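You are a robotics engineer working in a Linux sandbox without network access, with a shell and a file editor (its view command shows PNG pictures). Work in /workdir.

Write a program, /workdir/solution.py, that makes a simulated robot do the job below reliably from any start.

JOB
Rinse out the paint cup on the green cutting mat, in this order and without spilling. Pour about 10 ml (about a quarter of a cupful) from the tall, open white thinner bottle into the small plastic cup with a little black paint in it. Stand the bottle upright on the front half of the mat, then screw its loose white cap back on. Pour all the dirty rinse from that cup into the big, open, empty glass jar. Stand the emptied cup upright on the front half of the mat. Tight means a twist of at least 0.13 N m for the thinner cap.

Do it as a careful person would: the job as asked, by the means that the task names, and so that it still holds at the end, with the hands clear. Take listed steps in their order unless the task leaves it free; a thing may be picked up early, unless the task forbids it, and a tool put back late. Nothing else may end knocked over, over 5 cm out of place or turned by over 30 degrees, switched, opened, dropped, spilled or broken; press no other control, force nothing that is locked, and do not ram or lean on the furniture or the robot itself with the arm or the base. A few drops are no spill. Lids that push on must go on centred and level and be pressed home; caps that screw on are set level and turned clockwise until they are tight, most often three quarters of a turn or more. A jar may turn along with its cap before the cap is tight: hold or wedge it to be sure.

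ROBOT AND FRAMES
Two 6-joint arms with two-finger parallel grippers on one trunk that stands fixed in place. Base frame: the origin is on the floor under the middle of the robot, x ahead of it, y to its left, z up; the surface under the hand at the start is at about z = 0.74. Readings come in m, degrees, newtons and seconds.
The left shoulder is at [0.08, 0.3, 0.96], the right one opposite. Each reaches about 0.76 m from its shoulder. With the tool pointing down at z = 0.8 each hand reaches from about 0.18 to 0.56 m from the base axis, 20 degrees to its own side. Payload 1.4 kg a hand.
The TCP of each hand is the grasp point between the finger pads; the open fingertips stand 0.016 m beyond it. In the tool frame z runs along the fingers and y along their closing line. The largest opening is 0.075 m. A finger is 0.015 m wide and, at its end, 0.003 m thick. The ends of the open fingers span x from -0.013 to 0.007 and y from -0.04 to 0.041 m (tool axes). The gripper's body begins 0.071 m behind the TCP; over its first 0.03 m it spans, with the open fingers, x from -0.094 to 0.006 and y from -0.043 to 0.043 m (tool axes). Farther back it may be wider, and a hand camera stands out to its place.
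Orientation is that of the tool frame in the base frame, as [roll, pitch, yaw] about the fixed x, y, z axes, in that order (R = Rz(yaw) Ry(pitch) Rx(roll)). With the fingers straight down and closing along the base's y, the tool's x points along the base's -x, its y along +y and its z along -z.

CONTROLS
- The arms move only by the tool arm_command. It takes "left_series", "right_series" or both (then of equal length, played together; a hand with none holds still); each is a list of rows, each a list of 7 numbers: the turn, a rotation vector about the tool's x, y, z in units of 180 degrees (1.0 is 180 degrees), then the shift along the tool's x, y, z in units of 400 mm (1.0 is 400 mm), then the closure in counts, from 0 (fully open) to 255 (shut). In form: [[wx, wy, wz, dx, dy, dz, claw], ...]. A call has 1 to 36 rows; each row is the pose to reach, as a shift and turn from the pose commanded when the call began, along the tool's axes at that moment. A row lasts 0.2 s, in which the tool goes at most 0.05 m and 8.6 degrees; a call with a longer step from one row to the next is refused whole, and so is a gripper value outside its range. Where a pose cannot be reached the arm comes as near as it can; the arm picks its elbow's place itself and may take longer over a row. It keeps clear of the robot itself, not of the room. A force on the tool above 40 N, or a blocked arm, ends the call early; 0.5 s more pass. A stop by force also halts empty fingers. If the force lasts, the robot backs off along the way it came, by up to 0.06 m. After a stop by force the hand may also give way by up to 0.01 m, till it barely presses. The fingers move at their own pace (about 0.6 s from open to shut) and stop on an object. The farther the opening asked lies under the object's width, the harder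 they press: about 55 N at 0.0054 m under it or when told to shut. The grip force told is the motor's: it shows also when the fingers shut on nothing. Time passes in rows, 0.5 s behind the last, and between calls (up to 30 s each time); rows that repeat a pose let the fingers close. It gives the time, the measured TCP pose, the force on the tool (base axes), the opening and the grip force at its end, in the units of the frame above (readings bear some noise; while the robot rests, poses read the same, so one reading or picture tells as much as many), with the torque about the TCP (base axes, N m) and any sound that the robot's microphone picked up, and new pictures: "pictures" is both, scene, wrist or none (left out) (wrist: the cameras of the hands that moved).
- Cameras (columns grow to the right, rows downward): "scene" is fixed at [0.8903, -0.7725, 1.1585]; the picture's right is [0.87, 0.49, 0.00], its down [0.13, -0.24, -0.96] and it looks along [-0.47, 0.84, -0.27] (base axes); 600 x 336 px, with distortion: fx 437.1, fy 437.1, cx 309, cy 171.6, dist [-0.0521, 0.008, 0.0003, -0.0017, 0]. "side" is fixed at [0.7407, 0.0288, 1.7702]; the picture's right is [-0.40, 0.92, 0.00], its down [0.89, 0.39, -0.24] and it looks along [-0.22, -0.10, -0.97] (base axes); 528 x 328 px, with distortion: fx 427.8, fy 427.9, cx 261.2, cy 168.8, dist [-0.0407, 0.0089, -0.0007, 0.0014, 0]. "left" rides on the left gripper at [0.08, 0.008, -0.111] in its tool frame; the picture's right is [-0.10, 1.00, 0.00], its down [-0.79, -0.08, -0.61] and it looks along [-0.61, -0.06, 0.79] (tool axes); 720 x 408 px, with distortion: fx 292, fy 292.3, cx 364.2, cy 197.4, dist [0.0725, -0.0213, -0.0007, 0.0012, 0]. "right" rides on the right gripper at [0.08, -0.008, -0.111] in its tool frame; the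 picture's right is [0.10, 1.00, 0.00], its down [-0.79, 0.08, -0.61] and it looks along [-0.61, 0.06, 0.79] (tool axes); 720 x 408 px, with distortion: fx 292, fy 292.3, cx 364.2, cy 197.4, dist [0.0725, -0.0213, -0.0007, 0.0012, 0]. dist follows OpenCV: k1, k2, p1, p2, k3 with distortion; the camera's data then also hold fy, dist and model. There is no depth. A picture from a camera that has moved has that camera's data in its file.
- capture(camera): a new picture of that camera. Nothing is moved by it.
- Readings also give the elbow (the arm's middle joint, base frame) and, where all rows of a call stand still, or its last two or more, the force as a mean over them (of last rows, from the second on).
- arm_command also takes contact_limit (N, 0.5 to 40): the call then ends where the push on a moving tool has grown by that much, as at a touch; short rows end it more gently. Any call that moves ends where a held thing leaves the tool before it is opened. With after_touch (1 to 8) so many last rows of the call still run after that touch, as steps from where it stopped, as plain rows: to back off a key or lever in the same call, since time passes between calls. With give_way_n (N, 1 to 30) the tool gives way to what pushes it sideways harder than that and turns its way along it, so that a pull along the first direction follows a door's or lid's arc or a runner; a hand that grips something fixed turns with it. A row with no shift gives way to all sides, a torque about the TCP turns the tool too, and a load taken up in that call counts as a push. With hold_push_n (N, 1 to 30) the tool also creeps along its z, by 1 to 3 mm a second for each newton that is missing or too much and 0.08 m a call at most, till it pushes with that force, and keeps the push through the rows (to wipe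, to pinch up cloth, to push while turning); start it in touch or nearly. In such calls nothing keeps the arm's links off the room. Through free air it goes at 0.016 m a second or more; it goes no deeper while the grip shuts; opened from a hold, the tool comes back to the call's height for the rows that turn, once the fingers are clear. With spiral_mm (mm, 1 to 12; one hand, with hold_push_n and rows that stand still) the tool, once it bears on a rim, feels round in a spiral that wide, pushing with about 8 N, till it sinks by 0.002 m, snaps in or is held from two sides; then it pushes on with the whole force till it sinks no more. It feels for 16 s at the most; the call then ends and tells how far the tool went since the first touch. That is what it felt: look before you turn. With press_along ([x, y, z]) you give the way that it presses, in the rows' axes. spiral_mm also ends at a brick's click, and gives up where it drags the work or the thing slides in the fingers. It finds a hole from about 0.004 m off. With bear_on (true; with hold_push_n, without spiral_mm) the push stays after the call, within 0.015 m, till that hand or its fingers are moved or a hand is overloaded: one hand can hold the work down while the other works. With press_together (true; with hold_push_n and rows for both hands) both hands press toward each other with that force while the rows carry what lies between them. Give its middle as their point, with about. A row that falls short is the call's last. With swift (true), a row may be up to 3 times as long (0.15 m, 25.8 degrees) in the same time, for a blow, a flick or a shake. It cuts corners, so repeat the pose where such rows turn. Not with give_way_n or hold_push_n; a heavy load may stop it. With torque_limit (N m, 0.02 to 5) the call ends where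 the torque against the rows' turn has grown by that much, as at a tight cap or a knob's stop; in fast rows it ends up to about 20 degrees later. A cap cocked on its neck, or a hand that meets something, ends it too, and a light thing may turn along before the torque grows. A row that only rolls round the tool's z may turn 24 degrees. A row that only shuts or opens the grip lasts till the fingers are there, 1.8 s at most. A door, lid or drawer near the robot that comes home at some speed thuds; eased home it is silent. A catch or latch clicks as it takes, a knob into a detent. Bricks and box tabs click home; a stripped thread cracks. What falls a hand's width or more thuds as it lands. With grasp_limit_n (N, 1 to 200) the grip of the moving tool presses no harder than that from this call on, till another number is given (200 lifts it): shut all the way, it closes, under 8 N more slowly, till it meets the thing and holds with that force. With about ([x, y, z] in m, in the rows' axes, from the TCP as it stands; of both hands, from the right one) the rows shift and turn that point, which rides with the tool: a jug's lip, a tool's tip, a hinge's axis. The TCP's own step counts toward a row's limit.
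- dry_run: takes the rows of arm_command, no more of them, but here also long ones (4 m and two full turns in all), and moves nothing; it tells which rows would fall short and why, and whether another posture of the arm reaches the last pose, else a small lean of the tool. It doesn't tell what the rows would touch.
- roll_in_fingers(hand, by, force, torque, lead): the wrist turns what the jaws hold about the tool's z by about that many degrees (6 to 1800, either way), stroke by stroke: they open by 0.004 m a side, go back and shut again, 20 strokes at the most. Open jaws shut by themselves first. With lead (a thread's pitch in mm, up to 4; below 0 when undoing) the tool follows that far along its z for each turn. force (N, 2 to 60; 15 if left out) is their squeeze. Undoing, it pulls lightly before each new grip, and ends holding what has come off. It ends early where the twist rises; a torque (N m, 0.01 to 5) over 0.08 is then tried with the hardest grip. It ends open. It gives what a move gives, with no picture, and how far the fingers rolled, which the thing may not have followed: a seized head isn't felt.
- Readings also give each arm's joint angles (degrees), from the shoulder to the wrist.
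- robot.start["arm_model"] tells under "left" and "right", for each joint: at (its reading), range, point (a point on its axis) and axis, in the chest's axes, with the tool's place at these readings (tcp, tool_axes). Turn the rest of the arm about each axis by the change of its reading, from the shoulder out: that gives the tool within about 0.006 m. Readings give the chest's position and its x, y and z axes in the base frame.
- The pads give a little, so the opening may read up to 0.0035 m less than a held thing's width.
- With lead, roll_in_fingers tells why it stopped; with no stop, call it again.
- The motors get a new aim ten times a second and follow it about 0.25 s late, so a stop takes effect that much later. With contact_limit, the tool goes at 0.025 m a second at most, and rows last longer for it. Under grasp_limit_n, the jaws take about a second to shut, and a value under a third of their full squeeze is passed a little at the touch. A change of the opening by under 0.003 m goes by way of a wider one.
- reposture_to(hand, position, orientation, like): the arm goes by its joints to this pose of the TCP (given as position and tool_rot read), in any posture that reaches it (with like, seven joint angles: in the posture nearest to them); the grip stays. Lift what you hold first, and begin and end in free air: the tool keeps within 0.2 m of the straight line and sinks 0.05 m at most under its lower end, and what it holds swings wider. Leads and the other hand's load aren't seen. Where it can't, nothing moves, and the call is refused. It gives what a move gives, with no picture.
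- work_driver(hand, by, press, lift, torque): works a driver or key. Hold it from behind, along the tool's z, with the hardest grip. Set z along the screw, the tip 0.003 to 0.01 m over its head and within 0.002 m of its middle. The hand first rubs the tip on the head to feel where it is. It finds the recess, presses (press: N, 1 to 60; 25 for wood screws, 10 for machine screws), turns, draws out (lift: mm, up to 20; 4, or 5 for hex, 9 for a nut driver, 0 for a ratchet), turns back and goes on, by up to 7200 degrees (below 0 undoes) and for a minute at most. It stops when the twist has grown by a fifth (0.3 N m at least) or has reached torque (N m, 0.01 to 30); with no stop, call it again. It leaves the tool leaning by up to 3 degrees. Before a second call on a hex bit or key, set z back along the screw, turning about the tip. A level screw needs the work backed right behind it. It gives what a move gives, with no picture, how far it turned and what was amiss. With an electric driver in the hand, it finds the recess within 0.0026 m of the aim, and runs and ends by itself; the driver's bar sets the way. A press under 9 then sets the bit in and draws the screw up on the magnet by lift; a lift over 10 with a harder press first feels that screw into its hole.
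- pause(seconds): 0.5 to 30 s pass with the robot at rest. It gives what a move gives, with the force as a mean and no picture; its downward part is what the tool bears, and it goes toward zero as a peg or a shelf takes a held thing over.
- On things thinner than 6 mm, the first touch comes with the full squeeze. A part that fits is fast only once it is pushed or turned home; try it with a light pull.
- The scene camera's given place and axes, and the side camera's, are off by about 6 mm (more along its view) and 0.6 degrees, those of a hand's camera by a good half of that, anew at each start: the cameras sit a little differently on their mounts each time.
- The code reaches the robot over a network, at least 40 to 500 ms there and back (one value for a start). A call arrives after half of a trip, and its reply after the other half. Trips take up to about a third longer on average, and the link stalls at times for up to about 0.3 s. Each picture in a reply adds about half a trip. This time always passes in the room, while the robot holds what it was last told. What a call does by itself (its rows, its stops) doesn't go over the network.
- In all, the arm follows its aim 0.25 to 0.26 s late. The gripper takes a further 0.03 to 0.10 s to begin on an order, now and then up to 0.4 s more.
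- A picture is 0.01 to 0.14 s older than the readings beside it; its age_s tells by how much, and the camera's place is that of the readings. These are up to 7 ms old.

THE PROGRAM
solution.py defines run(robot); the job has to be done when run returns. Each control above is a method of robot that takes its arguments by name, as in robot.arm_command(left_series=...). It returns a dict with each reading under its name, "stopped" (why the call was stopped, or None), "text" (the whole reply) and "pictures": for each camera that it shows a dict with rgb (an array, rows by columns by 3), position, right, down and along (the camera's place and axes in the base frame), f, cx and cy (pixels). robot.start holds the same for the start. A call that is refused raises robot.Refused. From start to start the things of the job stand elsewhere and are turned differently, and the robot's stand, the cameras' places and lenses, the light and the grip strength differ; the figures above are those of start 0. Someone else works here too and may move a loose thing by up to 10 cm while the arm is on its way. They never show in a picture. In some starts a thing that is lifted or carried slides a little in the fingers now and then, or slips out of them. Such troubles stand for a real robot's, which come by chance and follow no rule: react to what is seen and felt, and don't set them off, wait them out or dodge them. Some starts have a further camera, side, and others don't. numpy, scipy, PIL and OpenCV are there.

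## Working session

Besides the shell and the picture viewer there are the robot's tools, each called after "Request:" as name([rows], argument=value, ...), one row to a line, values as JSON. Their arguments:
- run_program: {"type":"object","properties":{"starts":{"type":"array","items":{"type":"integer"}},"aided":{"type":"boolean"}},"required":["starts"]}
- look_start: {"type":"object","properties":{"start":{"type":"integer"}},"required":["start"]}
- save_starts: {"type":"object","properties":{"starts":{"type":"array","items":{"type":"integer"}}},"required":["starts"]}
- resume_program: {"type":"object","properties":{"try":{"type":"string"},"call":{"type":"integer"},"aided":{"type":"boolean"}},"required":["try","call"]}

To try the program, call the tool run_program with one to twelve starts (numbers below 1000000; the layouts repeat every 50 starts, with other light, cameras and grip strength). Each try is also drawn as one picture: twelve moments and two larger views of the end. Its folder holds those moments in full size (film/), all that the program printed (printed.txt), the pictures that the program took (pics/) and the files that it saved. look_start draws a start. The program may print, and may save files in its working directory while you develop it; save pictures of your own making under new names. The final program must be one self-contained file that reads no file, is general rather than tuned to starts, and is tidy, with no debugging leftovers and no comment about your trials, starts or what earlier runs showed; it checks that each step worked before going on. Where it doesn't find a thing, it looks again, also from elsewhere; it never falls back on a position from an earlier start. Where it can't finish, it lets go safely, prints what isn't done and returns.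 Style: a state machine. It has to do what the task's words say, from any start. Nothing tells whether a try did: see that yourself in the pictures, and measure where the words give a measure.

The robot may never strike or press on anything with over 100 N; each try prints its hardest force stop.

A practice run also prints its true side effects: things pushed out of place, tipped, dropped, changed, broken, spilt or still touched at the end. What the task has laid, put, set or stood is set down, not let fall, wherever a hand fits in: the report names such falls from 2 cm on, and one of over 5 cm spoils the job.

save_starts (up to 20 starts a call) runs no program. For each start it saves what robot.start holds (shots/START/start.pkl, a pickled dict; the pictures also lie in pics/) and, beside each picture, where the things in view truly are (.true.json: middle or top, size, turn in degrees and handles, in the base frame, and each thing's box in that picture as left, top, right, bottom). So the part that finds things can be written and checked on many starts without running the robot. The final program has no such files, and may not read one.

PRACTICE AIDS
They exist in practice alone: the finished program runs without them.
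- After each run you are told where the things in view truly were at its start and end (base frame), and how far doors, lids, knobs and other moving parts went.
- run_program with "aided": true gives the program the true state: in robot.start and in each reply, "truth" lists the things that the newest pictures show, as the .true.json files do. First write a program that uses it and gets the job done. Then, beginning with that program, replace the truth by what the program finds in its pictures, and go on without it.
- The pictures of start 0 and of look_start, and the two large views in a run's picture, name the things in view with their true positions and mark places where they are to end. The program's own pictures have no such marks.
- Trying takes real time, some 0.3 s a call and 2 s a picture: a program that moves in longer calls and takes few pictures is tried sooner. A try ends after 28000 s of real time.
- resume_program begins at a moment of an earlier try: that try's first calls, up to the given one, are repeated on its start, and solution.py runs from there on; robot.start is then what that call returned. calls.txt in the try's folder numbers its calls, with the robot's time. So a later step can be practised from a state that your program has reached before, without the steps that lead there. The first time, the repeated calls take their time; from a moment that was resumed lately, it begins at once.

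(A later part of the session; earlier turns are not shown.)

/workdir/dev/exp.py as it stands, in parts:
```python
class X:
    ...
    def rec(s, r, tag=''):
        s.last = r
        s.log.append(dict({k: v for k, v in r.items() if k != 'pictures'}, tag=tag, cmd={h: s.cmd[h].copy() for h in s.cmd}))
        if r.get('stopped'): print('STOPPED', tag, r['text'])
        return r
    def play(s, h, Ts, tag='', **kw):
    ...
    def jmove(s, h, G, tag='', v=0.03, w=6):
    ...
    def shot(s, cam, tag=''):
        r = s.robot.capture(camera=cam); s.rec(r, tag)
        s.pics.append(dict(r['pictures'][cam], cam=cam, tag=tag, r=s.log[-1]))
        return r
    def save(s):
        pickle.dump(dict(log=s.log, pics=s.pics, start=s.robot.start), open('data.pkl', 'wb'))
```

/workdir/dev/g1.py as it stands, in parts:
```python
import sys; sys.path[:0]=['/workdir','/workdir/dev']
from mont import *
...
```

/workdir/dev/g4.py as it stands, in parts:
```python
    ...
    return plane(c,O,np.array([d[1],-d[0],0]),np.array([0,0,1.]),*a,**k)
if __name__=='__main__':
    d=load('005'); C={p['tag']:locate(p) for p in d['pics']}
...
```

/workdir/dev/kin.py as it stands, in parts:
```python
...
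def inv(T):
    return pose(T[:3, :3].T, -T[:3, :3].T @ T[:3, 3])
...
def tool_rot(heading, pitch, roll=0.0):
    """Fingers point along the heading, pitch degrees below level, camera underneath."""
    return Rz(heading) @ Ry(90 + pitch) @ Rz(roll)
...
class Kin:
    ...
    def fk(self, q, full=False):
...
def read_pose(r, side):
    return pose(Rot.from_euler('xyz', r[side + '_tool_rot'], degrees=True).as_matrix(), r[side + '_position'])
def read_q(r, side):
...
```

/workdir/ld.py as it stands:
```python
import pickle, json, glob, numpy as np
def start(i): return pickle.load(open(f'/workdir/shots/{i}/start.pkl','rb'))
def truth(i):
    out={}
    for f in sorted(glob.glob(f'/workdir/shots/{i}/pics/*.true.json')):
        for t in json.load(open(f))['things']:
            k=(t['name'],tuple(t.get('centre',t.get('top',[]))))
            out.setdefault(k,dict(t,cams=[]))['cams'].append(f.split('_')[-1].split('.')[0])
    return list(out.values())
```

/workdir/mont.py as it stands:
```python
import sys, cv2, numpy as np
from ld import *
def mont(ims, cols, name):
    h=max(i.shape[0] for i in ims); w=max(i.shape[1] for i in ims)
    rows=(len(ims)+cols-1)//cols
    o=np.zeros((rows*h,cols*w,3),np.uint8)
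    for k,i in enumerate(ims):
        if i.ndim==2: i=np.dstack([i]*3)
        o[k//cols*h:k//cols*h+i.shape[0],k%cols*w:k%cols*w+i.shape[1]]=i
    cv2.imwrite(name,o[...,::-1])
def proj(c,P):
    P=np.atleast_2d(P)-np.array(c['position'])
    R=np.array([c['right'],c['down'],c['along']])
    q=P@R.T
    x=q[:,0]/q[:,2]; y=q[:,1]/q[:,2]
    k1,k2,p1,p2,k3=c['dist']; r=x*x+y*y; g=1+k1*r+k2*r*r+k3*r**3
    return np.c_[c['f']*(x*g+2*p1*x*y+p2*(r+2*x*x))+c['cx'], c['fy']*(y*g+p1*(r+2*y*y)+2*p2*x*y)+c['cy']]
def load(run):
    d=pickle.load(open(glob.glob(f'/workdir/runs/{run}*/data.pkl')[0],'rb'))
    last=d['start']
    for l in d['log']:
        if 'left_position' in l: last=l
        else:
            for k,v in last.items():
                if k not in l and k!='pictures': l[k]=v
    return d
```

View /workdir/v/a.png

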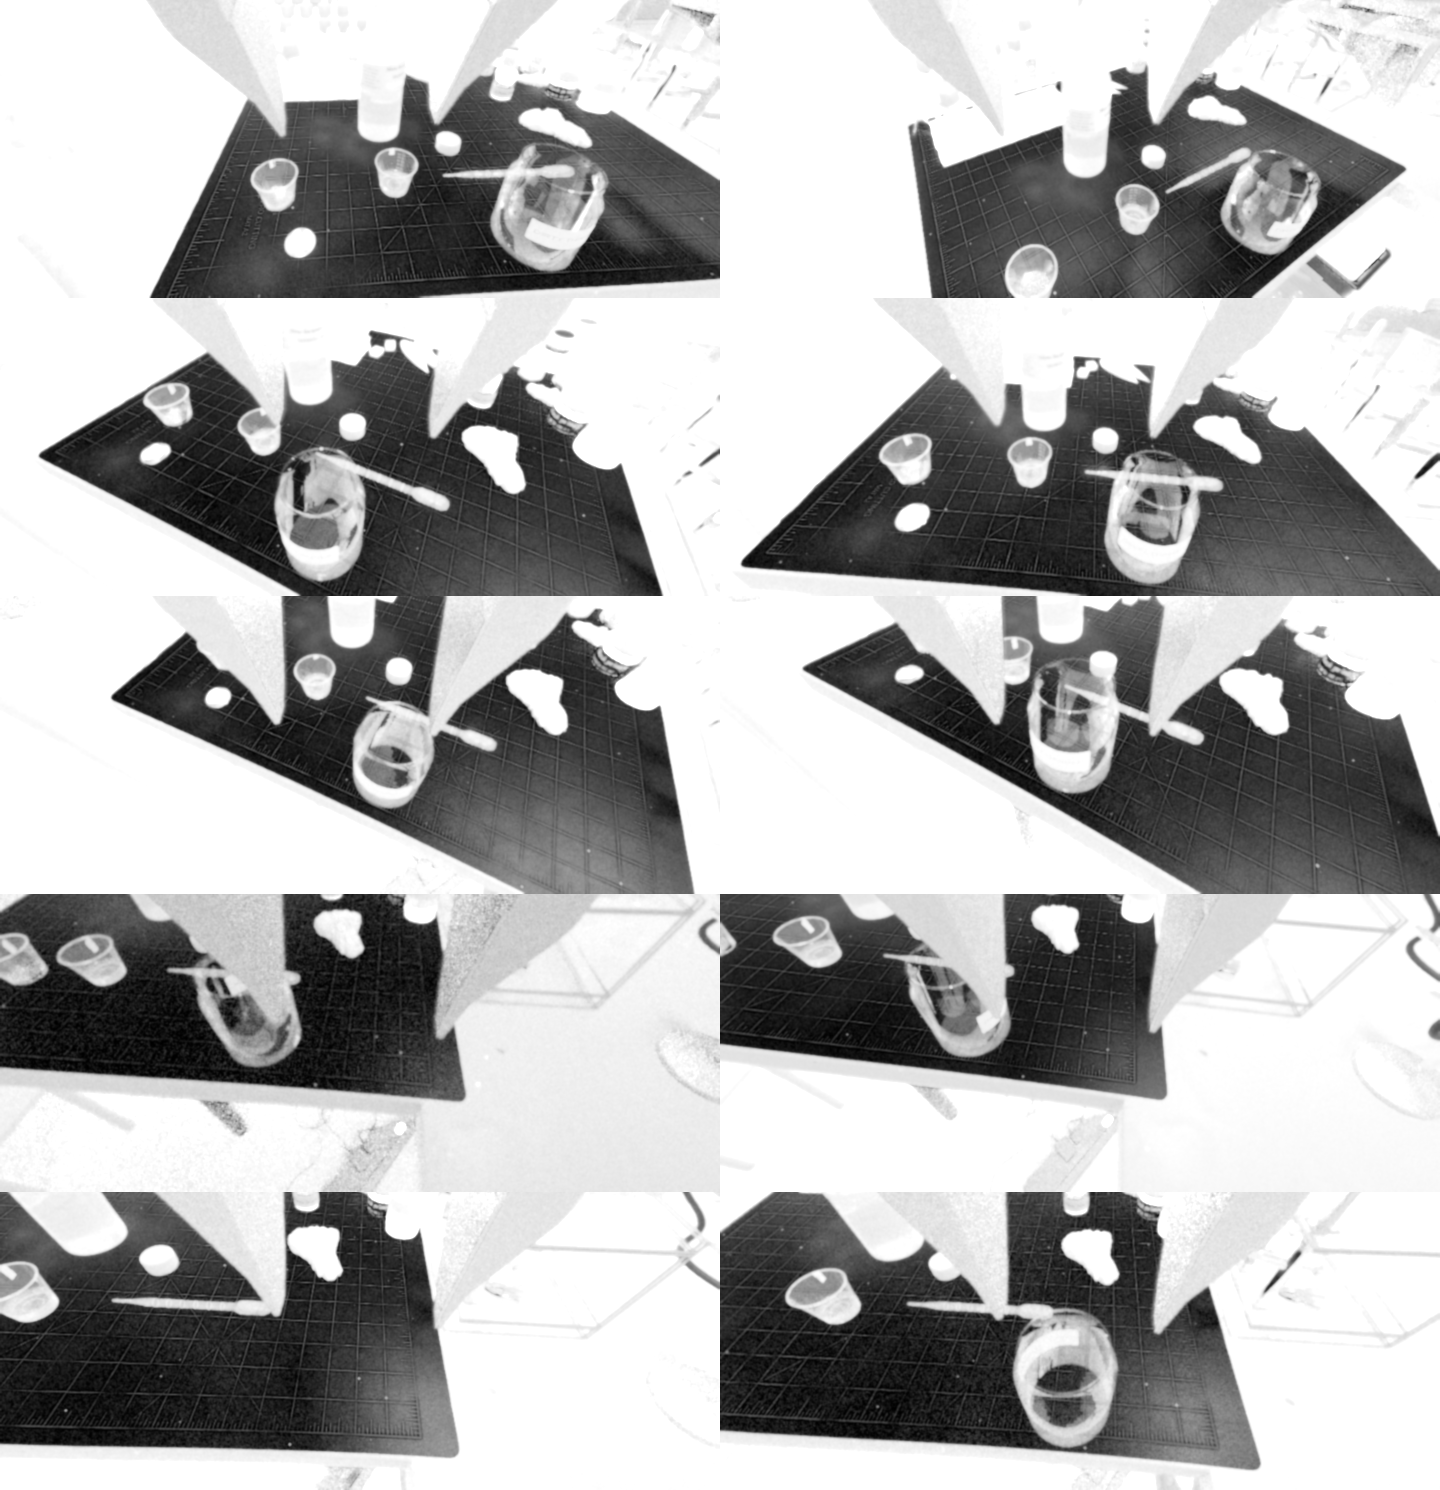

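```bash
cd /workdir; mkdir -p src; cat > src/a_base.py <<'E'
"""Rinse out a paint cup: pour thinner into it, cap the bottle, empty the cup into the jar.

Places are given in the mat's frame: its axes follow the printed grid, x and y are close to
those of the robot's base, and z is the height over the mat. Every picture from a hand camera
is located on that grid, which also calibrates the arm. The things are solids of revolution
and are found by their outlines. Lengths are in metres; angles are in degrees, except for
joint angles and rotation vectors, which are in radians.
"""
import itertools

import cv2
import numpy as np
from scipy import ndimage
from scipy.spatial import cKDTree
from scipy.spatial.transform import Rotation

TABLE_HEIGHT = 0.742
GRID_PITCH = 0.0254
UP = np.array([0.0, 0.0, 1.0])


class Setback(Exception):
    """A step did not work; the state machine decides how to go on."""


# --------------------------------------------------------------------------- geometry

def rotation(vector):
    return cv2.Rodrigues(np.asarray(vector, float).reshape(3, 1))[0]


def rotation_vector(matrix):
    return Rotation.from_matrix(matrix).as_rotvec()


def about_y(degrees):
    return rotation([0, np.radians(degrees), 0])


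def about_z(degrees):
    return rotation([0, 0, np.radians(degrees)])


def pose(axes, place):
    result = np.eye(4)
    result[:3, :3], result[:3, 3] = axes, place
    return result


def standing(xy, z=0.0):
    return pose(np.eye(3), [xy[0], xy[1], z])


def inverse(frame):
    return pose(frame[:3, :3].T, -frame[:3, :3].T @ frame[:3, 3])


def transform(frame, points):
    return np.asarray(points) @ frame[:3, :3].T + frame[:3, 3]


def shifted(frame, shift):
    return pose(frame[:3, :3], frame[:3, 3] + shift)


def turned(frame, turn, pivot):
    return pose(turn @ frame[:3, :3], pivot + turn @ (frame[:3, 3] - pivot))


def nudged(frame, twist):
    """The frame shifted by twist[:3] and turned about its own origin by twist[3:]."""
    return pose(rotation(twist[3:]) @ frame[:3, :3], frame[:3, 3] + twist[:3])


def twist_between(start, end):
    turn = cv2.Rodrigues(end[:3, :3] @ start[:3, :3].T)[0].ravel()
    return np.concatenate([end[:3, 3] - start[:3, 3], turn])


def unit(vectors):
    return vectors / (np.linalg.norm(vectors, axis=-1, keepdims=True) + 1e-12)


def distance(a, b):
    return float(np.linalg.norm(np.subtract(a, b)))


def direction(heading):
    return about_z(heading)[:, 0]


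def heading_of(vector):
    return float(np.degrees(np.arctan2(vector[1], vector[0])))


def tilt_of(frame):
    return float(np.degrees(np.arccos(np.clip(frame[2, 2], -1, 1))))


def aligning(a, b):
    """The shortest turn that takes the unit vector a to the unit vector b."""
    axis = np.cross(a, b)
    return rotation(unit(axis) * np.arctan2(np.linalg.norm(axis), a @ b))


def tool_axes(heading, pitch):
    """Fingers along the heading, pitch below level, closing level, camera underneath."""
    return about_z(heading) @ about_y(90 + pitch)


def tool_at(place, heading, pitch, point=(0, 0, 0)):
    """The tool pose that has the given point of the tool frame at the place."""
    axes = tool_axes(heading, pitch)
    return pose(axes, place - axes @ point)


E
cat > src/b_vision.py <<'E'
# --------------------------------------------------------------------------- pictures

FULL_OPENING = 0.075
# Sections through a finger, in the tool frame: z, x of the back edge, thickness.
FINGER_SECTIONS = np.array([(0.016, -0.009, 0.003), (-0.008, -0.031, 0.009), (-0.028, -0.051, 0.020),
                            (-0.039, -0.070, 0.023), (-0.046, -0.094, 0.024), (-0.058, -0.094, 0.025)])
FINGER_FRONT = 0.005
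PALM_Z = -0.052


class View:
    """One picture with the camera's model and pose."""

    def __init__(self, picture):
        self.rgb = np.asarray(picture["rgb"], np.float32)
        self.matrix = np.array([[picture["f"], 0, picture["cx"]],
                                [0, picture.get("fy", picture["f"]), picture["cy"]], [0, 0, 1.0]])
        self.distortion = np.asarray(picture.get("dist", np.zeros(5)), float)
        axes = np.array([picture["right"], picture["down"], picture["along"]]).T
        self.pose = pose(Rotation.from_matrix(axes).as_matrix(), picture["position"] - TABLE_HEIGHT * UP)
        self.smooth = cv2.GaussianBlur(self.rgb, (0, 0), 0.8)
        # Red over green is low on the mat and on its lines, and high on all else, even on glass.
        self.pale = np.minimum(self.smooth[..., 0] / (self.smooth[..., 1] + 3), 1)
        self.tool, self.opening = None, FULL_OPENING
        self.hand_mask = np.zeros(self.pale.shape, np.float32)

    def project(self, points):
        local = (np.asarray(points) - self.pose[:3, 3]) @ self.pose[:3, :3]
        depth = np.maximum(local[..., 2], 1e-3)
        x, y = local[..., 0] / depth, local[..., 1] / depth
        k1, k2, p1, p2, k3 = self.distortion
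        xc, yc = np.clip(x, -1.4, 1.4), np.clip(y, -1.0, 1.0)
        r2 = xc * xc + yc * yc
        gain = 1 + r2 * (k1 + r2 * (k2 + r2 * k3))
        u = x * gain + 2 * p1 * xc * yc + p2 * (r2 + 2 * xc * xc)
        v = y * gain + 2 * p2 * xc * yc + p1 * (r2 + 2 * yc * yc)
        return np.stack([u, v], -1) * self.matrix.diagonal()[:2] + self.matrix[:2, 2]

    def rays(self, pixels):
        """Lines of sight in the camera's own axes."""
        flat = cv2.undistortPointsIter(np.asarray(pixels, float).reshape(-1, 1, 2), self.matrix,
                                       self.distortion, None, None, (3, 20, 1e-6)).reshape(-1, 2)
        return np.column_stack([flat, np.ones(len(flat))])

    @staticmethod
    def sample(image, pixels, outside=None):
        lead = pixels.shape[:-1]
        flat = np.clip(pixels.reshape(-1, 2), -1e4, 1e4).astype(np.float32)
        padded = np.zeros((len(flat) // 1024 + 1, 1024, 2), np.float32)
        padded.reshape(-1, 2)[:len(flat)] = flat
        border = cv2.BORDER_REPLICATE if outside is None else cv2.BORDER_CONSTANT
        values = cv2.remap(image, padded, None, cv2.INTER_LINEAR, borderMode=border, borderValue=outside or 0)
        return values.reshape((-1,) + image.shape[2:])[:len(flat)].reshape(lead + image.shape[2:])

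    def attach(self, tool, opening):
        """Marks where the camera's own fingers (1) and palm (2) cover the picture."""
        self.tool, self.opening = tool, opening
        parts = [(1, [(x, side * (opening / 2 + y), z) for z, back, thick in pair
                      for x in (FINGER_FRONT, back) for y in (0, thick)])
                 for side in (-1, 1) for pair in zip(FINGER_SECTIONS, FINGER_SECTIONS[1:])]
        parts.append((2, list(itertools.product((FINGER_FRONT, -0.094), (-0.05, 0.05), (PALM_Z, -0.11)))))
        mask = np.zeros(self.pale.shape, np.uint8)
        for value, corners in parts:
            pixels = np.clip(self.project(transform(tool, corners)), -5000, 5000)
            cv2.fillConvexPoly(mask, cv2.convexHull(pixels.round().astype(np.int32)), value)
        self.hand_mask = cv2.dilate(mask, np.ones((7, 7), np.uint8)).astype(np.float32)

    def sees(self, points):
        """Which of the points are in the picture and not behind the camera's own hand."""
        cover = self.sample(self.hand_mask, self.project(points), outside=2)
        if self.tool is None:
            return cover < 0.1
        between = np.abs((points - self.tool[:3, 3]) @ self.tool[:3, 1]) < self.opening / 2 + 0.002
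        return cover < np.where(between, 1.1, 0.1)

    def mat_mask(self):
        green, blue = self.smooth[..., 1], self.smooth[..., 2]
        return (self.pale < 0.62) & (green > 0.9 * blue) & (green > 15)


# --------------------------------------------------------------------------- the mat's grid

def grid_line_pixels(view):
    """Points on the mat's thin bright lines, with the lines' directions."""
    image = view.rgb[..., 1] + 0.5 * view.rgb[..., 2]
    smooth, ground = cv2.GaussianBlur(image, (0, 0), 1.0), cv2.GaussianBlur(image, (0, 0), 4.0)
    gy, gx = np.gradient(smooth)
    second = np.array([[1, -2, 1]], np.float32)
    xx, yy, xy = cv2.filter2D(smooth, -1, second), cv2.filter2D(smooth, -1, second.T), np.gradient(gx, axis=0)
    root = np.hypot((xx - yy) / 2, xy)
    across, along = (xx + yy) / 2 - root, (xx + yy) / 2 + root
    angle = 0.5 * np.arctan2(2 * xy, xx - yy) + np.pi / 2
    nx, ny = np.cos(angle), np.sin(angle)
    step = -(gx * nx + gy * ny) / np.minimum(across, -1e-6)
    keep = ndimage.binary_erosion(view.mat_mask(), iterations=3)
    keep &= (-across > 0.02 * ground + 0.5) & (np.abs(along) < -0.4 * across) & (np.abs(step) < 0.55)
    rows, columns = np.nonzero(keep)
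    pixels = np.column_stack([columns + (step * nx)[keep], rows + (step * ny)[keep]])
    return pixels, np.column_stack([-ny[keep], nx[keep]])


def on_mat(camera, rays):
    lines = rays @ camera[:3, :3].T
    return camera[:2, 3] - lines[:, :2] * (camera[2, 3] / np.minimum(lines[:, 2:], -0.01))


def jacobian(function, x, step=1e-5):
    value = function(x)
    return value, np.stack([(function(x + step * e) - value) / step for e in np.eye(len(x))], -1)


def square_up(camera, rays, ahead, pivot):
    """Turns the camera about the pivot until the lines seen run along the x and y axes."""
    planes = unit(np.cross(rays, ahead))
    for scale in np.repeat([0.08, 0.04, 0.02], 5):
        normals = planes @ camera[:3, :3].T
        axis = np.eye(3)[np.abs(normals[:, :2]).argmin(1)]
        miss, slope = (normals * axis).sum(1), np.cross(normals, axis)
        weighted = slope.T / (1 + (miss / scale) ** 2) ** 2
        camera = turned(camera, rotation(-np.linalg.solve(weighted @ slope + np.eye(3), weighted @ miss)), pivot)
    return camera


def locate_on_grid(view, spread, pivot, origin):
    """Fits the camera's pose to the grid, beginning at view.pose with the covariance spread.

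    origin is a crossing of the grid, or None while none is fixed. Gives the pose, its
    information matrix and the origin, or None where too little of the grid shows.
    """
    pixels, tangents = grid_line_pixels(view)
    if len(pixels) < 150:
        return None
    rays, ahead, beside = (view.rays(pixels + step) for step in (0, tangents, tangents[:, ::-1] * (1, -1)))
    uncalibrated = np.trace(spread[3:, 3:]) > np.radians(1.5) ** 2
    camera = square_up(view.pose, rays, ahead, pivot) if uncalibrated else view.pose
    places = on_mat(camera, rays)
    course = np.abs(unit(on_mat(camera, ahead) - places))
    family = np.eye(2, dtype=bool)[course.argmin(1)]
    pixel_size = np.abs(on_mat(camera, beside) - places)[family]
    keep = (course.min(1) < 0.25) & (pixel_size < 0.004) & (pixel_size > 1e-4) & (rays @ camera[2, :3] < -0.12)
    if family[keep].sum(0).min() < (200 if uncalibrated else 30):
        return None
    rays, family, pixel_size, offsets = rays[keep], family[keep], pixel_size[keep], places[keep] - camera[:2, 3]

    scales = 1 + np.linspace(-1, 1, 61) * (0.025 if uncalibrated else 0.005) / max(camera[2, 3], 0.03)
    waves = np.array([[np.exp(2j * np.pi * scale * offsets[family[:, k], k] / GRID_PITCH).sum() for k in (0, 1)]
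                      for scale in scales])
    best = np.abs(waves).sum(1).argmax()
    crossing = camera[:2, 3] + np.angle(waves[best]) / (2 * np.pi) * GRID_PITCH
    origin = crossing if origin is None else origin
    slide = (origin - crossing + GRID_PITCH / 2) % GRID_PITCH - GRID_PITCH / 2
    camera = shifted(camera, [*slide, camera[2, 3] * (scales[best] - 1)])

    prior = np.linalg.inv(spread)
    trust = min(2.0, 1500 / len(rays))
    for scale in np.repeat([2.0, 1.0, 0.6], 3):
        lines, slope = jacobian(lambda twist: (on_mat(nudged(camera, twist), rays) - origin)[family], np.zeros(6))
        miss = ((lines + GRID_PITCH / 2) % GRID_PITCH - GRID_PITCH / 2) / pixel_size
        slope /= pixel_size[:, None]
        weighted = trust * slope.T / (1 + (miss / scale) ** 2) ** 2
        information = weighted @ slope
        pull = prior @ twist_between(camera, view.pose)
        camera = nudged(camera, np.linalg.solve(information + prior, pull - weighted @ miss))
    return (camera, information, origin) if np.mean(np.abs(miss) < 0.8) > 0.55 else None


# --------------------------------------------------------------------------- outlines

BORDER, CREASE, LINE = range(3)


class Shape:
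    """A solid of revolution about z.

    profile holds (radius, z) from foot to top. Each ring is (radius, z, first, last, kind): an
    edge that shows from first to last degrees on either side of the direction to the camera.
    """

    def __init__(self, profile, rings, spacing):
        self.profile = np.array(profile) / 1000
        self.radius, self.height = self.profile.max(0)
        sides = []
        for a, b in zip(self.profile, self.profile[1:]):
            count = int(distance(a, b) / spacing + 0.5)
            sides += [(*(a + (b - a) * (k + 0.5) / count), *unit(b - a)) for k in range(count)]
        self.sides = np.array(sides)
        arcs = []
        for radius, z, first, last, kind in rings:
            count = max(2, int(np.radians(last - first) * radius / 1000 / spacing))
            angles = np.radians(first + (last - first) * (np.arange(count) + 0.5) / count)
            arcs += [(radius / 1000, z / 1000, sign * angle, kind) for angle in angles for sign in (-1, 1)]
        self.arcs = np.array(arcs)
        self.kinds = np.concatenate([np.full(2 * len(sides), BORDER), self.arcs[:, 3].astype(int)])

    def radius_at(self, z):
        return np.interp(z, self.profile[:, 1], self.profile[:, 0])

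    def edges(self, eye):
        """Points on the edges seen from eye (any leading axes), and the edges' directions there."""
        facing = np.arctan2(eye[..., 1:2], eye[..., 0:1])
        r, z, dr, dz = np.tile(self.sides, (2, 1)).T
        hand = np.repeat([-1, 1], len(self.sides))
        cosine = (r - dr / dz * (z - eye[..., 2:3])) / (np.hypot(eye[..., 0:1], eye[..., 1:2]) + 1e-6)
        angle = facing + hand * np.arccos(np.clip(cosine, -1, 1))
        angle = np.concatenate([angle, facing + self.arcs[:, 2]], -1)
        r, z = np.concatenate([r, self.arcs[:, 0]]), np.concatenate([z, self.arcs[:, 1]])
        dr, dz = (np.pad(hand * part, (0, len(self.arcs))) for part in (dr, dz))
        around = np.arange(len(r)) >= len(hand)
        c, s, one = np.cos(angle), np.sin(angle), np.ones_like(angle)
        return (np.stack([r * c, r * s, z * one], -1),
                np.stack([dr * c - around * s, dr * s + around * c, dz * one], -1))

    def surface(self):
        """A sparse cloud of points on the surface."""
        levels = np.linspace(0, self.height, int(self.height / 0.02) + 2)
        return np.array([self.radius_at(z) * direction(a) + z * UP for z in levels for a in range(0, 360, 36)])

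    def gap(self, points):
        """Roughly how far points, given in the shape's own frame, lie outside it."""
        radial, z = np.hypot(points[:, 0], points[:, 1]), points[:, 2]
        beside, beyond = radial - self.radius_at(z), np.maximum(z - self.height, -z)
        return np.where((beside > 0) & (beyond > 0), np.hypot(beside, beyond), np.maximum(beside, beyond))


BOTTLE = Shape([(29.8, 5), (30, 133), (29.2, 139.5), (27, 145), (23.5, 150.5), (19, 154.5), (13, 158),
                (12.6, 161), (12.4, 178)],
               [(29, 1, 0, 70, BORDER), (30.2, 136, 0, 65, CREASE), (30.2, 120, 0, 65, CREASE),
                (12.3, 178, 0, 180, CREASE)], 0.003)
CAP = Shape([(15, 0), (15, 16)], [(15, 0, 0, 80, BORDER), (14.7, 16, 0, 80, CREASE), (14.7, 16, 95, 180, BORDER)],
            0.0015)
CUP = Shape([(16.2, 0), (20.6, 36), (22, 38)], [(16.2, 0, 0, 70, BORDER), (21.3, 37.6, 0, 180, LINE)], 0.002)
JAR = Shape([(34, 4), (34, 70), (28, 82), (28, 92)], [(33, 1, 0, 70, BORDER), (27, 92, 0, 180, LINE)], 0.004)


def edge_pixels(view, points, tangents):
    """Where edges lie in the picture, and their normals, which point outward on a border."""
    pixels = view.project(points)
    along = unit(view.project(points + 1e-4 * tangents) - pixels)
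    return pixels, along[..., ::-1] * (-1, 1)


def edge_candidates(view, pixels, normals, kinds, reach):
    """The strongest edges across each model edge: their offsets in pixels and strengths (0 to 1)."""
    steps = np.arange(-reach - 2, reach + 2.01, 0.5)
    across = pixels[:, None] + steps[:, None] * normals[:, None]
    along = (normals[:, ::-1] * (1, -1))[:, None]
    colour = np.mean([view.sample(view.smooth, across + k * along) for k in (-1, 0, 1)], 0)
    colour = ndimage.gaussian_filter1d(colour, 1.0, axis=1)
    change = colour[:, 2:] - colour[:, :-2]
    level = ndimage.uniform_filter1d(colour, 13, axis=1)[:, 1:-1] + 12
    response = np.linalg.norm(change / level, axis=-1)
    red = np.pad(colour[..., 0], ((0, 0), (2, 2)), "edge")
    ridge = np.maximum(2 * red[:, 3:-3] - red[:, 6:] - red[:, :-6], 0) / level[..., 0]
    response = np.where((kinds == LINE)[:, None], ridge, response)
    before, peak, after = response[:, :-2], response[:, 1:-1], response[:, 2:]
    offsets = steps[2:-2] + 0.25 * (after - before) / np.maximum(2 * peak - before - after, 1e-6)
    strengths = np.where((peak >= before) & (peak > after), peak ** 2 / (peak ** 2 + 0.1 ** 2), 0)
    order = np.argsort(-strengths, 1)[:, :6]
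    return np.take_along_axis(offsets, order, 1).clip(-99, 99), np.take_along_axis(strengths, order, 1)


def match_edges(slope, offsets, strengths, x, widths):
    """Moves x (in units of its prior spread) so that the model's edges meet the candidates."""
    start = x
    for width in widths:
        misses = offsets - (slope @ x)[:, None]
        votes = strengths * np.exp(-0.5 * (misses / width) ** 2)
        shares = votes / (votes.sum(1, keepdims=True) + 0.15)
        weighted = 0.3 * slope.T / width ** 2
        x = np.linalg.solve(weighted * shares.sum(1) @ slope + np.eye(len(start)),
                            weighted @ (shares * offsets).sum(1))
    support = (strengths * np.exp(-0.5 * (offsets - (slope @ x)[:, None]) ** 2)).max(1)
    return x, support


def fit_edges(views, model, spread):
    """Finds the parameters at which model(view, x) -> (points, tangents, kinds) fits the views.

    The parameters are expected near zero, within spread. Gives them and the share of the
    model's visible edges that the pictures bear out.
    """
    spread = np.asarray(spread, float)
    x, support = np.zeros(len(spread)), np.zeros(1)
    for stage in range(3):
        parts = []
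        for view in views:
            points, tangents, kinds = model(view, x * spread)
            seen = view.sees(points)
            if seen.sum() < 10:
                continue
            pixels, normals = edge_pixels(view, points[seen], tangents[seen])
            _, motion = jacobian(lambda y: view.project(model(view, y * spread)[0][seen]), x, 1e-2)
            slope = np.einsum("nij,ni->nj", motion, normals)
            reach = 4 if stage else int(np.clip(2.5 * np.median(np.linalg.norm(slope, axis=1)), 4, 30))
            offsets, strengths = edge_candidates(view, pixels, normals, kinds[seen], reach)
            parts.append((slope, offsets + (slope @ x)[:, None], strengths))
        if not parts:
            return np.zeros(len(spread)), 0.0
        slope, offsets, strengths = (np.concatenate(part) for part in zip(*parts))
        starts = [x]
        if stage == 0:
            guesses = np.random.default_rng(0).normal(size=(800, len(x))) * np.linspace(0.3, 1.3, 800)[:, None]
            misses = (offsets[::2] - (guesses @ slope[::2].T)[..., None]).astype(np.float32)
            merit = (strengths[::2] / (1 + (misses / 2.5) ** 2)).max(2).sum(1)
            starts += list(guesses[np.argsort(-merit)[:8]])
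        widths = np.repeat([1.5, 1.0, 0.7] if stage else [3.0, 2.0, 1.2], 3)
        x, support = max((match_edges(slope, offsets, strengths, start, widths) for start in starts),
                         key=lambda result: result[1].sum() - result[0] @ result[0])
    return x * spread, float(support.mean())


def fit_shape(views, shape, frame, shift, lift=0.0, lean=0.0, pivot=0.0):
    """Refines a shape's pose; gives the pose and how well it is borne out (0 to 1).

    It may be off by about shift across its axis and lift along it, and lean by about lean
    degrees about the point of its axis at the height pivot.
    """
    def placed(x):
        return frame @ shifted(turned(np.eye(4), rotation([x[3], x[4], 0]), pivot * UP), x[:3])

    def model(view, x):
        where = placed(x)
        points, tangents = shape.edges(transform(inverse(where), view.pose[:3, 3]))
        return transform(where, points), tangents @ where[:3, :3].T, shape.kinds

    x, support = fit_edges(views, model, [shift, shift, lift, np.radians(lean), np.radians(lean)])
    return placed(x), support


E
cat > dev/f1.py <<'E'
import sys; sys.path[:0]=['/workdir','/workdir/dev']
from mont import *
for f in ('a_base','b_vision'): exec(open(f'/workdir/src/{f}.py').read())
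np.set_printoptions(suppress=True,linewidth=200)
def rp(r,h): return pose(Rotation.from_euler('xyz', r[h + '_tool_rot'], degrees=True).as_matrix(), r[h + '_position']-TABLE_HEIGHT*UP)
def tv(s,h):
    v=View(s['pictures'][h]); v.pose=inverse(rp(s,h))@v.pose; return v
if __name__=='__main__':
  for h,oy,items in (('right',695,[('y',-.0375,[(467,760),(475,800),(465,930),(435,1100),(462,800),(310,1060),(290,1090)]),('y',.0375,[(850,782),(835,820),(832,930),(843,1200),(860,810),(1025,1130)]),('x',.005,[(385,845),(170,1005),(95,1090),(445,1112),(600,1120),(935,875),(1130,1075),(1200,1170)])]),):
    v=tv(start(0),h)
    for ax,val,pts in items:
        uv=(np.array(pts)-[0,oy])/2.5+[100,130]; d=v.rays(uv)@v.pose[:3,:3].T; k='xyz'.index(ax)
        print(((v.pose[:3,3]+d*((val-v.pose[k,3])/d[:,k])[:,None])*1000).round(1).tolist())
E
python3 dev/f1.py
```

```text
[[9.6, -37.5, 7.7], [-1.6, -37.5, 11.7], [-22.1, -37.5, -3.9], [-36.4, -37.5, -32.5], [4.7, -37.5, 1.8], [16.5, -37.5, -64.0], [17.6, -37.5, -68.2]]
[[5.6, 37.5, 18.6], [-5.3, 37.5, 20.6], [-21.4, 37.5, 3.2], [-48.4, 37.5, -40.2], [5.3, 37.5, 8.7], [12.1, 37.5, -64.1]]
[[5.0, -46.5, -13.6], [5.0, -61.6, -48.6], [5.0, -63.0, -60.6], [5.0, -25.8, -61.6], [5.0, -8.4, -61.7], [5.0, 46.6, -10.0], [5.0, 59.8, -50.0], [5.0, 61.1, -62.8]]
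```

```bash
cd /workdir; rm -f v/a.png; cat > dev/f2.py <<'E'
from f1 import *
from scipy.optimize import least_squares
# vertices (x, y beyond the pad, z) mm
V0=np.array([(-6,0,14),(-14,0,7),(-22,0,0),(-34,0,-20),  (5,0,6),(13,0,-58),  (3,3,10),(6,8,-13),(10,19,-50)],float)
SEG=[(0,1,6),(1,2,6),(2,3,12),(4,5,25),(6,7,14),(7,8,25)]
def mk(V,w=0.075):
    P=[];T=[]
    for s in (-1,1):
        W=(V/1000+[0,w/2,0])*[1,s,1]
        for a,b,n in SEG:
            for t in (np.arange(n)+.5)/n: P.append(W[a]+(W[b]-W[a])*t); T.append(unit(W[b]-W[a]))
    return np.array(P),np.array(T)
views=[(tv(start(i),h),0.075,(i,h)) for i in range(50) for h in ('left','right')]
for p in load('005')['pics']+load('004')['pics']:
    v=View(p); v.pose=tv(start(8),p['cam']).pose; views.append((v,p['r'][p['cam']+'_gripper_width'],(8,p['cam'])))
V=V0.copy(); X={}
keys=sorted(set(k for _,_,k in views))
for it in range(4):
    obs=[]
    for k in keys:
        vs=[v for v,w,kk in views if kk==k]
        for v,w,kk in views: v.opening=w
        def model(v,x):
            P,T=mk(V,v.opening); return transform(nudged(np.eye(4),x),P),T,np.zeros(len(P),int)
        x,s=fit_edges(vs,model,[.0025]*3+[.004]*3); X[k]=(x,s)
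        for v in vs:
            P,T,K=model(v,x); uv,n=edge_pixels(v,P,T); o,st=edge_candidates(v,uv,n,K,4)
            j=(st*np.exp(-o**2/12)).argmax(1); I=np.arange(len(j))
            _,Jv=jacobian(lambda y:v.project(transform(nudged(np.eye(4),x),mk(y.reshape(-1,3),v.opening)[0])),V.ravel(),1e-2)
            _,Jx=jacobian(lambda y:v.project(model(v,y)[0]),x)
            obs.append((keys.index(k),np.einsum('nij,ni->nj',Jv,n),np.einsum('nij,ni->nj',Jx,n),o[I,j],st[I,j]*(5 if v.opening<0.07 else 1)))
    n=V.size+6*len(keys); H=np.zeros((n,n)); g=np.zeros(n)
    pr=np.r_[np.tile([4,1.5,4],len(V)),np.tile([.002]*3+[.004]*3,len(keys))]
    cur=np.r_[(V-V0).ravel(),np.concatenate([X[k][0] for k in keys])]
    H+=np.diag(1/pr**2); g-=cur/pr**2
    for k,Jv,Jx,o,st in obs:
        idx=np.r_[np.arange(V.size),V.size+6*k+np.arange(6)]; J=np.c_[Jv,Jx]; w=st/(1+o**2/(2 if it<2 else 0.5))
        H[np.ix_(idx,idx)]+=J.T*w@J; g[idx]+=J.T*w@o
    dx=np.linalg.solve(H,g); V=V+dx[:V.size].reshape(-1,3)
    S=np.array([X[k][1] for k in keys]); print(it,S.mean().round(2),S.min().round(2),V.round(1).tolist())
for h in ('left','right'):
    A=np.array([X[k][0] for k in keys if k[1]==h])*([1e3]*3+[57]*3); print(h,A.mean(0).round(2),A.std(0).round(2),np.abs(A).max(0).round(1),(X[(8,h)][0]*1e3).round(1))
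ims=[]
for v,w,k in [views[i] for i in (3,106,107,9)]:
    im=cv2.resize(cv2.convertScaleAbs(v.rgb,alpha=1.6),None,fx=2,fy=2,interpolation=cv2.INTER_CUBIC)
    for u in v.project(transform(nudged(np.eye(4),X[k][0]),mk(V,w)[0])): cv2.circle(im,tuple((u*2+.5).round().astype(int)),1,(255,0,0),-1)
    for u in v.project(transform(nudged(np.eye(4),X[k][0]),[(x,s*w/2,.016) for s in (-1,1) for x in (-.009,.005)])): cv2.circle(im,tuple((u*2+.5).round().astype(int)),2,(255,255,0),-1)
    ims.append(im[270:640,340:1100])
mont(ims,2,'v/a.png')
E
time python3 dev/f2.py
```

```text
0 0.6 0.44 [[-4.3, -0.1, 15.6], [-8.4, -0.3, 9.9], [-20.1, 0.1, -0.9], [-33.9, 0.5, -19.5], [4.5, 0.0, 11.3], [13.6, 0.2, -63.4], [4.4, 3.9, 7.4], [8.1, 7.9, -17.3], [9.4, 21.5, -53.6]]
1 0.67 0.44 [[-2.9, -0.2, 17.0], [-9.4, -0.3, 9.6], [-18.7, 0.0, 0.3], [-33.1, 0.9, -16.5], [5.1, -0.1, 9.7], [12.4, 0.6, -62.4], [6.5, 3.5, 6.5], [7.8, 6.5, -13.2], [8.6, 22.2, -53.3]]
2 0.71 0.46 [[-3.5, -0.1, 16.2], [-8.2, -0.2, 11.9], [-18.1, 0.0, 1.0], [-33.7, 1.1, -16.2], [5.5, -0.2, 7.1], [12.1, 1.2, -68.5], [7.3, 2.8, 9.1], [8.2, 6.3, -13.6], [8.4, 22.6, -54.0]]
3 0.72 0.44 [[-3.8, -0.0, 16.3], [-8.0, -0.1, 12.6], [-17.9, 0.0, 1.5], [-34.2, 1.2, -16.5], [5.6, -0.0, 4.0], [11.6, 1.5, -68.2], [7.5, 2.1, 13.3], [8.3, 6.3, -13.7], [8.4, 22.7, -54.1]]
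left [ 0.3  -0.77 -0.34  0.03 -0.02  0.05] [3.14 2.3  3.07 0.17 0.11 0.14] [6.6 6.2 7.6 0.4 0.3 0.4] [-5.1 -2.4  0.8  1.2 -1.4  0.4]
right [-0.15 -0.13  0.43  0.08  0.15 -0.08] [2.98 1.98 3.63 0.16 0.12 0.16] [7.1 4.5 9.4 0.5 0.5 0.9] [ -1.1   1.3   0.4   1.2   8.3 -15.7]
real	0m42.648s
user	0m42.310s
sys	0m1.328s
```

View /workdir/v/a.png

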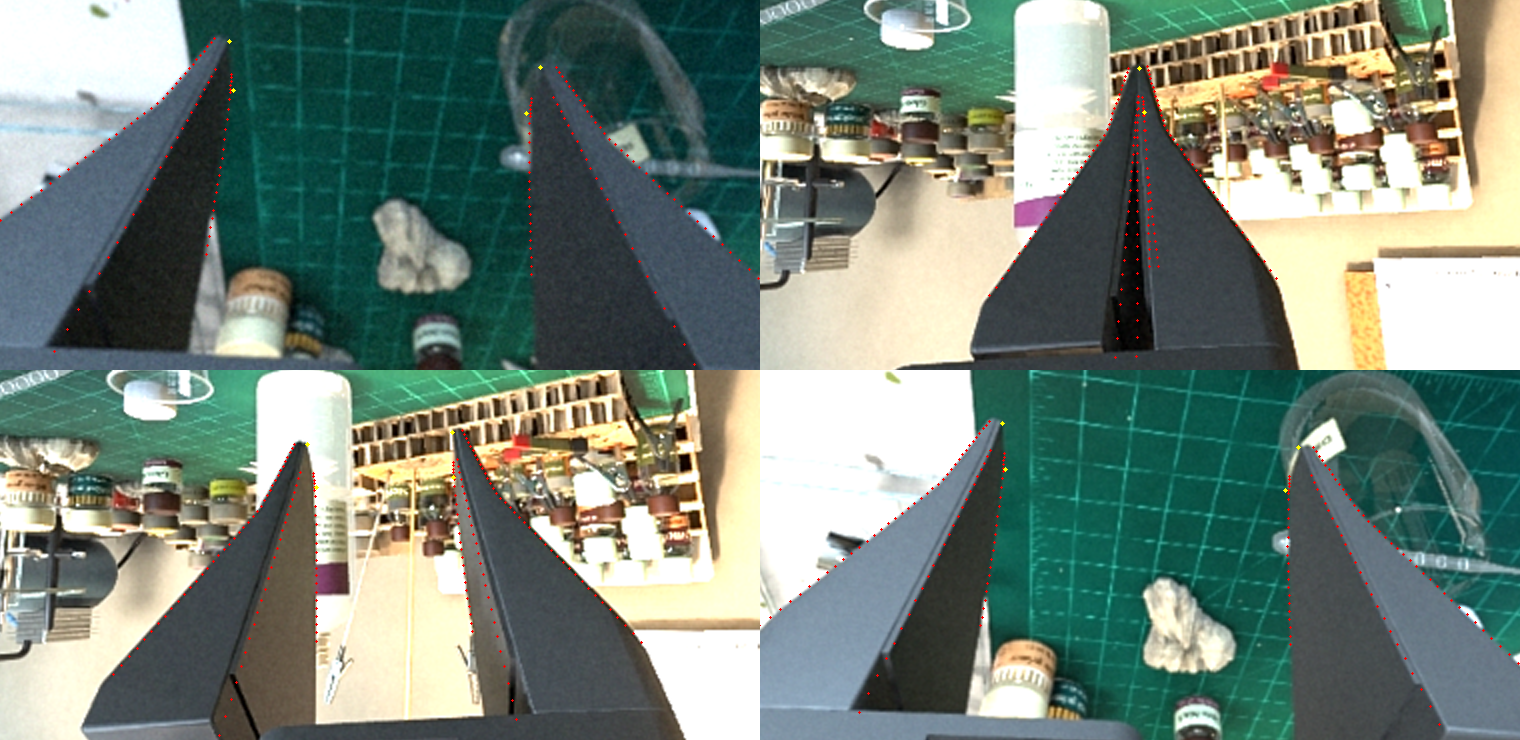

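```bash
cd /workdir; rm -f v/a.png; python3 - <<'E'
s=open('dev/f2.py').read()
a=s.index('V0='); b=s.index('views=[')
s=s[:a]+'''F=[(-4,0,16),(-34,1,-16),(5.6,0,4),(10,1,-48),(5.5,2.5,13),(7,6.5,-13),(9,22.5,-53),(5,0.5,16),(5,1.7,16)]
V0=np.array(F+F+[(11,-30,-67),(11,-2,-67),(-7,-33,-68),(-7,-15,-68)],float)
SG=np.array([-1]*9+[1]*9+[-1,-1,1,1])
S1=[(0,1,16),(2,3,12),(4,5,12),(5,6,16),(7,8,3)]
SEG=S1+[(a+9,b+9,n) for a,b,n in S1]+[(18,19,20),(20,21,12)]
def mk(V,w=0.075,h='right'):
    P=[];T=[]
    W=(V/1000+[0,w/2,0]); W[:,1]*=SG*(1 if h=='right' else -1)
    for a,b,n in SEG:
        t=(np.arange(n)[:,None]+.5)/n; P.append(W[a]+(W[b]-W[a])*t); T.append(unit(W[b]-W[a])+0*t)
    return np.vstack(P),np.vstack(T)
'''+s[b:]
s=s.replace('v.opening)','v.opening,k[1])').replace('mk(V,w)[0]','mk(V,w,k[1])[0]').replace('range(4):','range(7):').replace('[4,1.5,4]','[2,1,2]').replace('K,4)','K,8 if it<2 else 4)').replace('np.exp(-o**2/12)','np.exp(-o**2/(40 if it<2 else 8))').replace('(2 if it<2','(10 if it<2').replace('[270:640','[270:720').replace("V.round(1).tolist())","V.round(1).tolist() if it==6 else '')")
s=s.replace("print(h,A","print(h,np.corrcoef(A.T)[0,2].round(2),A")
open('dev/f2.py','w').write(s)
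E
time python3 dev/f2.py
```

```text
0 0.6 0.4 
1 0.73 0.39 
2 0.74 0.39 
3 0.74 0.38 
4 0.74 0.38 
5 0.74 0.38 
6 0.74 0.38 [[-0.6, -1.7, 11.9], [-33.4, 0.6, -17.4], [6.4, -0.6, 3.2], [8.8, 1.5, -48.9], [8.0, 1.5, 13.9], [7.9, 6.3, -13.5], [8.3, 22.6, -54.2], [5.4, 0.5, 16.2], [5.5, 1.7, 16.7], [-7.0, 0.8, 18.5], [-36.7, 2.1, -14.5], [5.6, 0.3, 4.2], [8.3, 1.7, -48.6], [8.9, 1.1, 12.4], [8.7, 6.1, -14.4], [8.5, 22.6, -53.8], [5.0, 0.5, 16.5], [5.5, 1.6, 16.6], [6.7, -29.7, -63.5], [7.3, -1.5, -63.8], [-1.1, -32.7, -69.8], [-1.0, -14.6, -69.8]]
left -0.53 [ 0.23 -0.63 -0.08  0.07 -0.06  0.05] [3.16 2.31 2.79 0.17 0.12 0.13] [6.5 6.1 5.3 0.4 0.3 0.5] [-5.1 -2.2  1.  -0.2 -3.1  0. ]
right -0.6 [-0.08 -0.24  0.11  0.09  0.05  0.04] [2.82 1.9  3.07 0.15 0.12 0.15] [7.4 4.3 6.6 0.5 0.3 0.5] [-1.   1.3  0.1  4.5  2.  -8.5]
real	0m30.081s
user	0m30.427s
sys	0m1.280s
```

View /workdir/v/a.png

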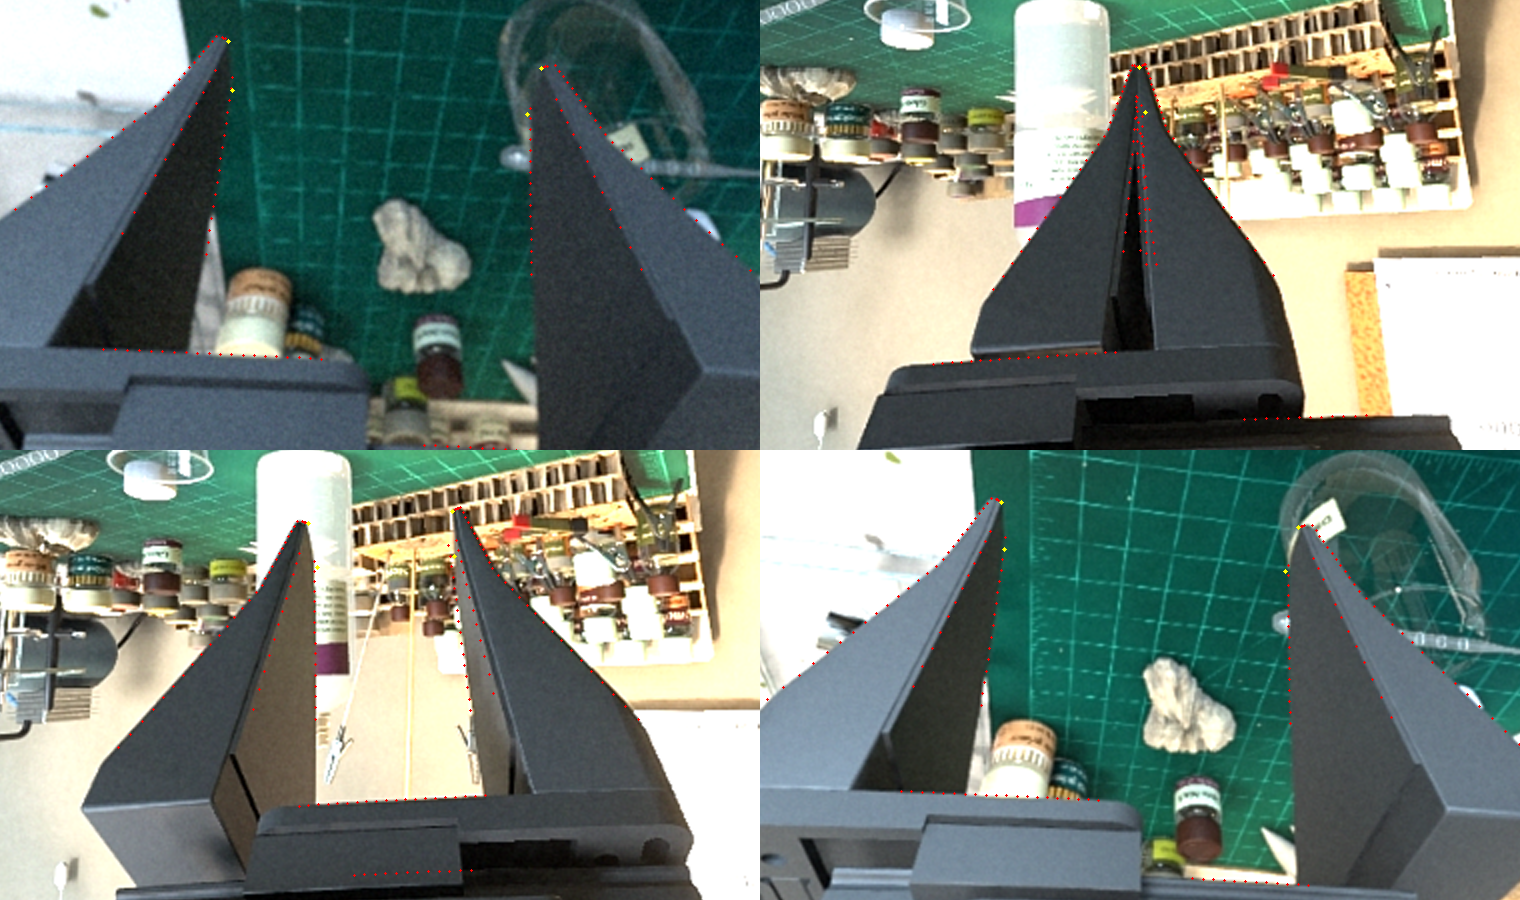

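```bash
cd /workdir; cat > dev/e3.py <<'E'
def run(robot):
    x = X(robot)
    try:
        for h,sg in (('left',1),):
            x.jmove(h, pose(tool_rot(-25*sg, 70), (0.48, 0.12*sg, 0.88)))
            x.shot(h,'a'); x.rec(robot.pause(seconds=0.5),'p'); x.shot(h,'b'); x.rec(robot.pause(seconds=2),'p'); x.shot(h,'c')
            k=x.kin[h]; q0=x.q[h].copy()
            for i,s in enumerate(list(range(1,11))+list(range(9,-11,-1))+list(range(-9,1))):
                x.play(h,[k.fk(q0+np.radians(0.15*s)*np.array([1,1,-1,1,1,1]))],'s')
                if i%3==0: x.shot(h,'s')
    finally:
        x.save()
E
cat dev/kin.py dev/exp.py dev/e3.py > solution.py
```

```text
(no output)
```

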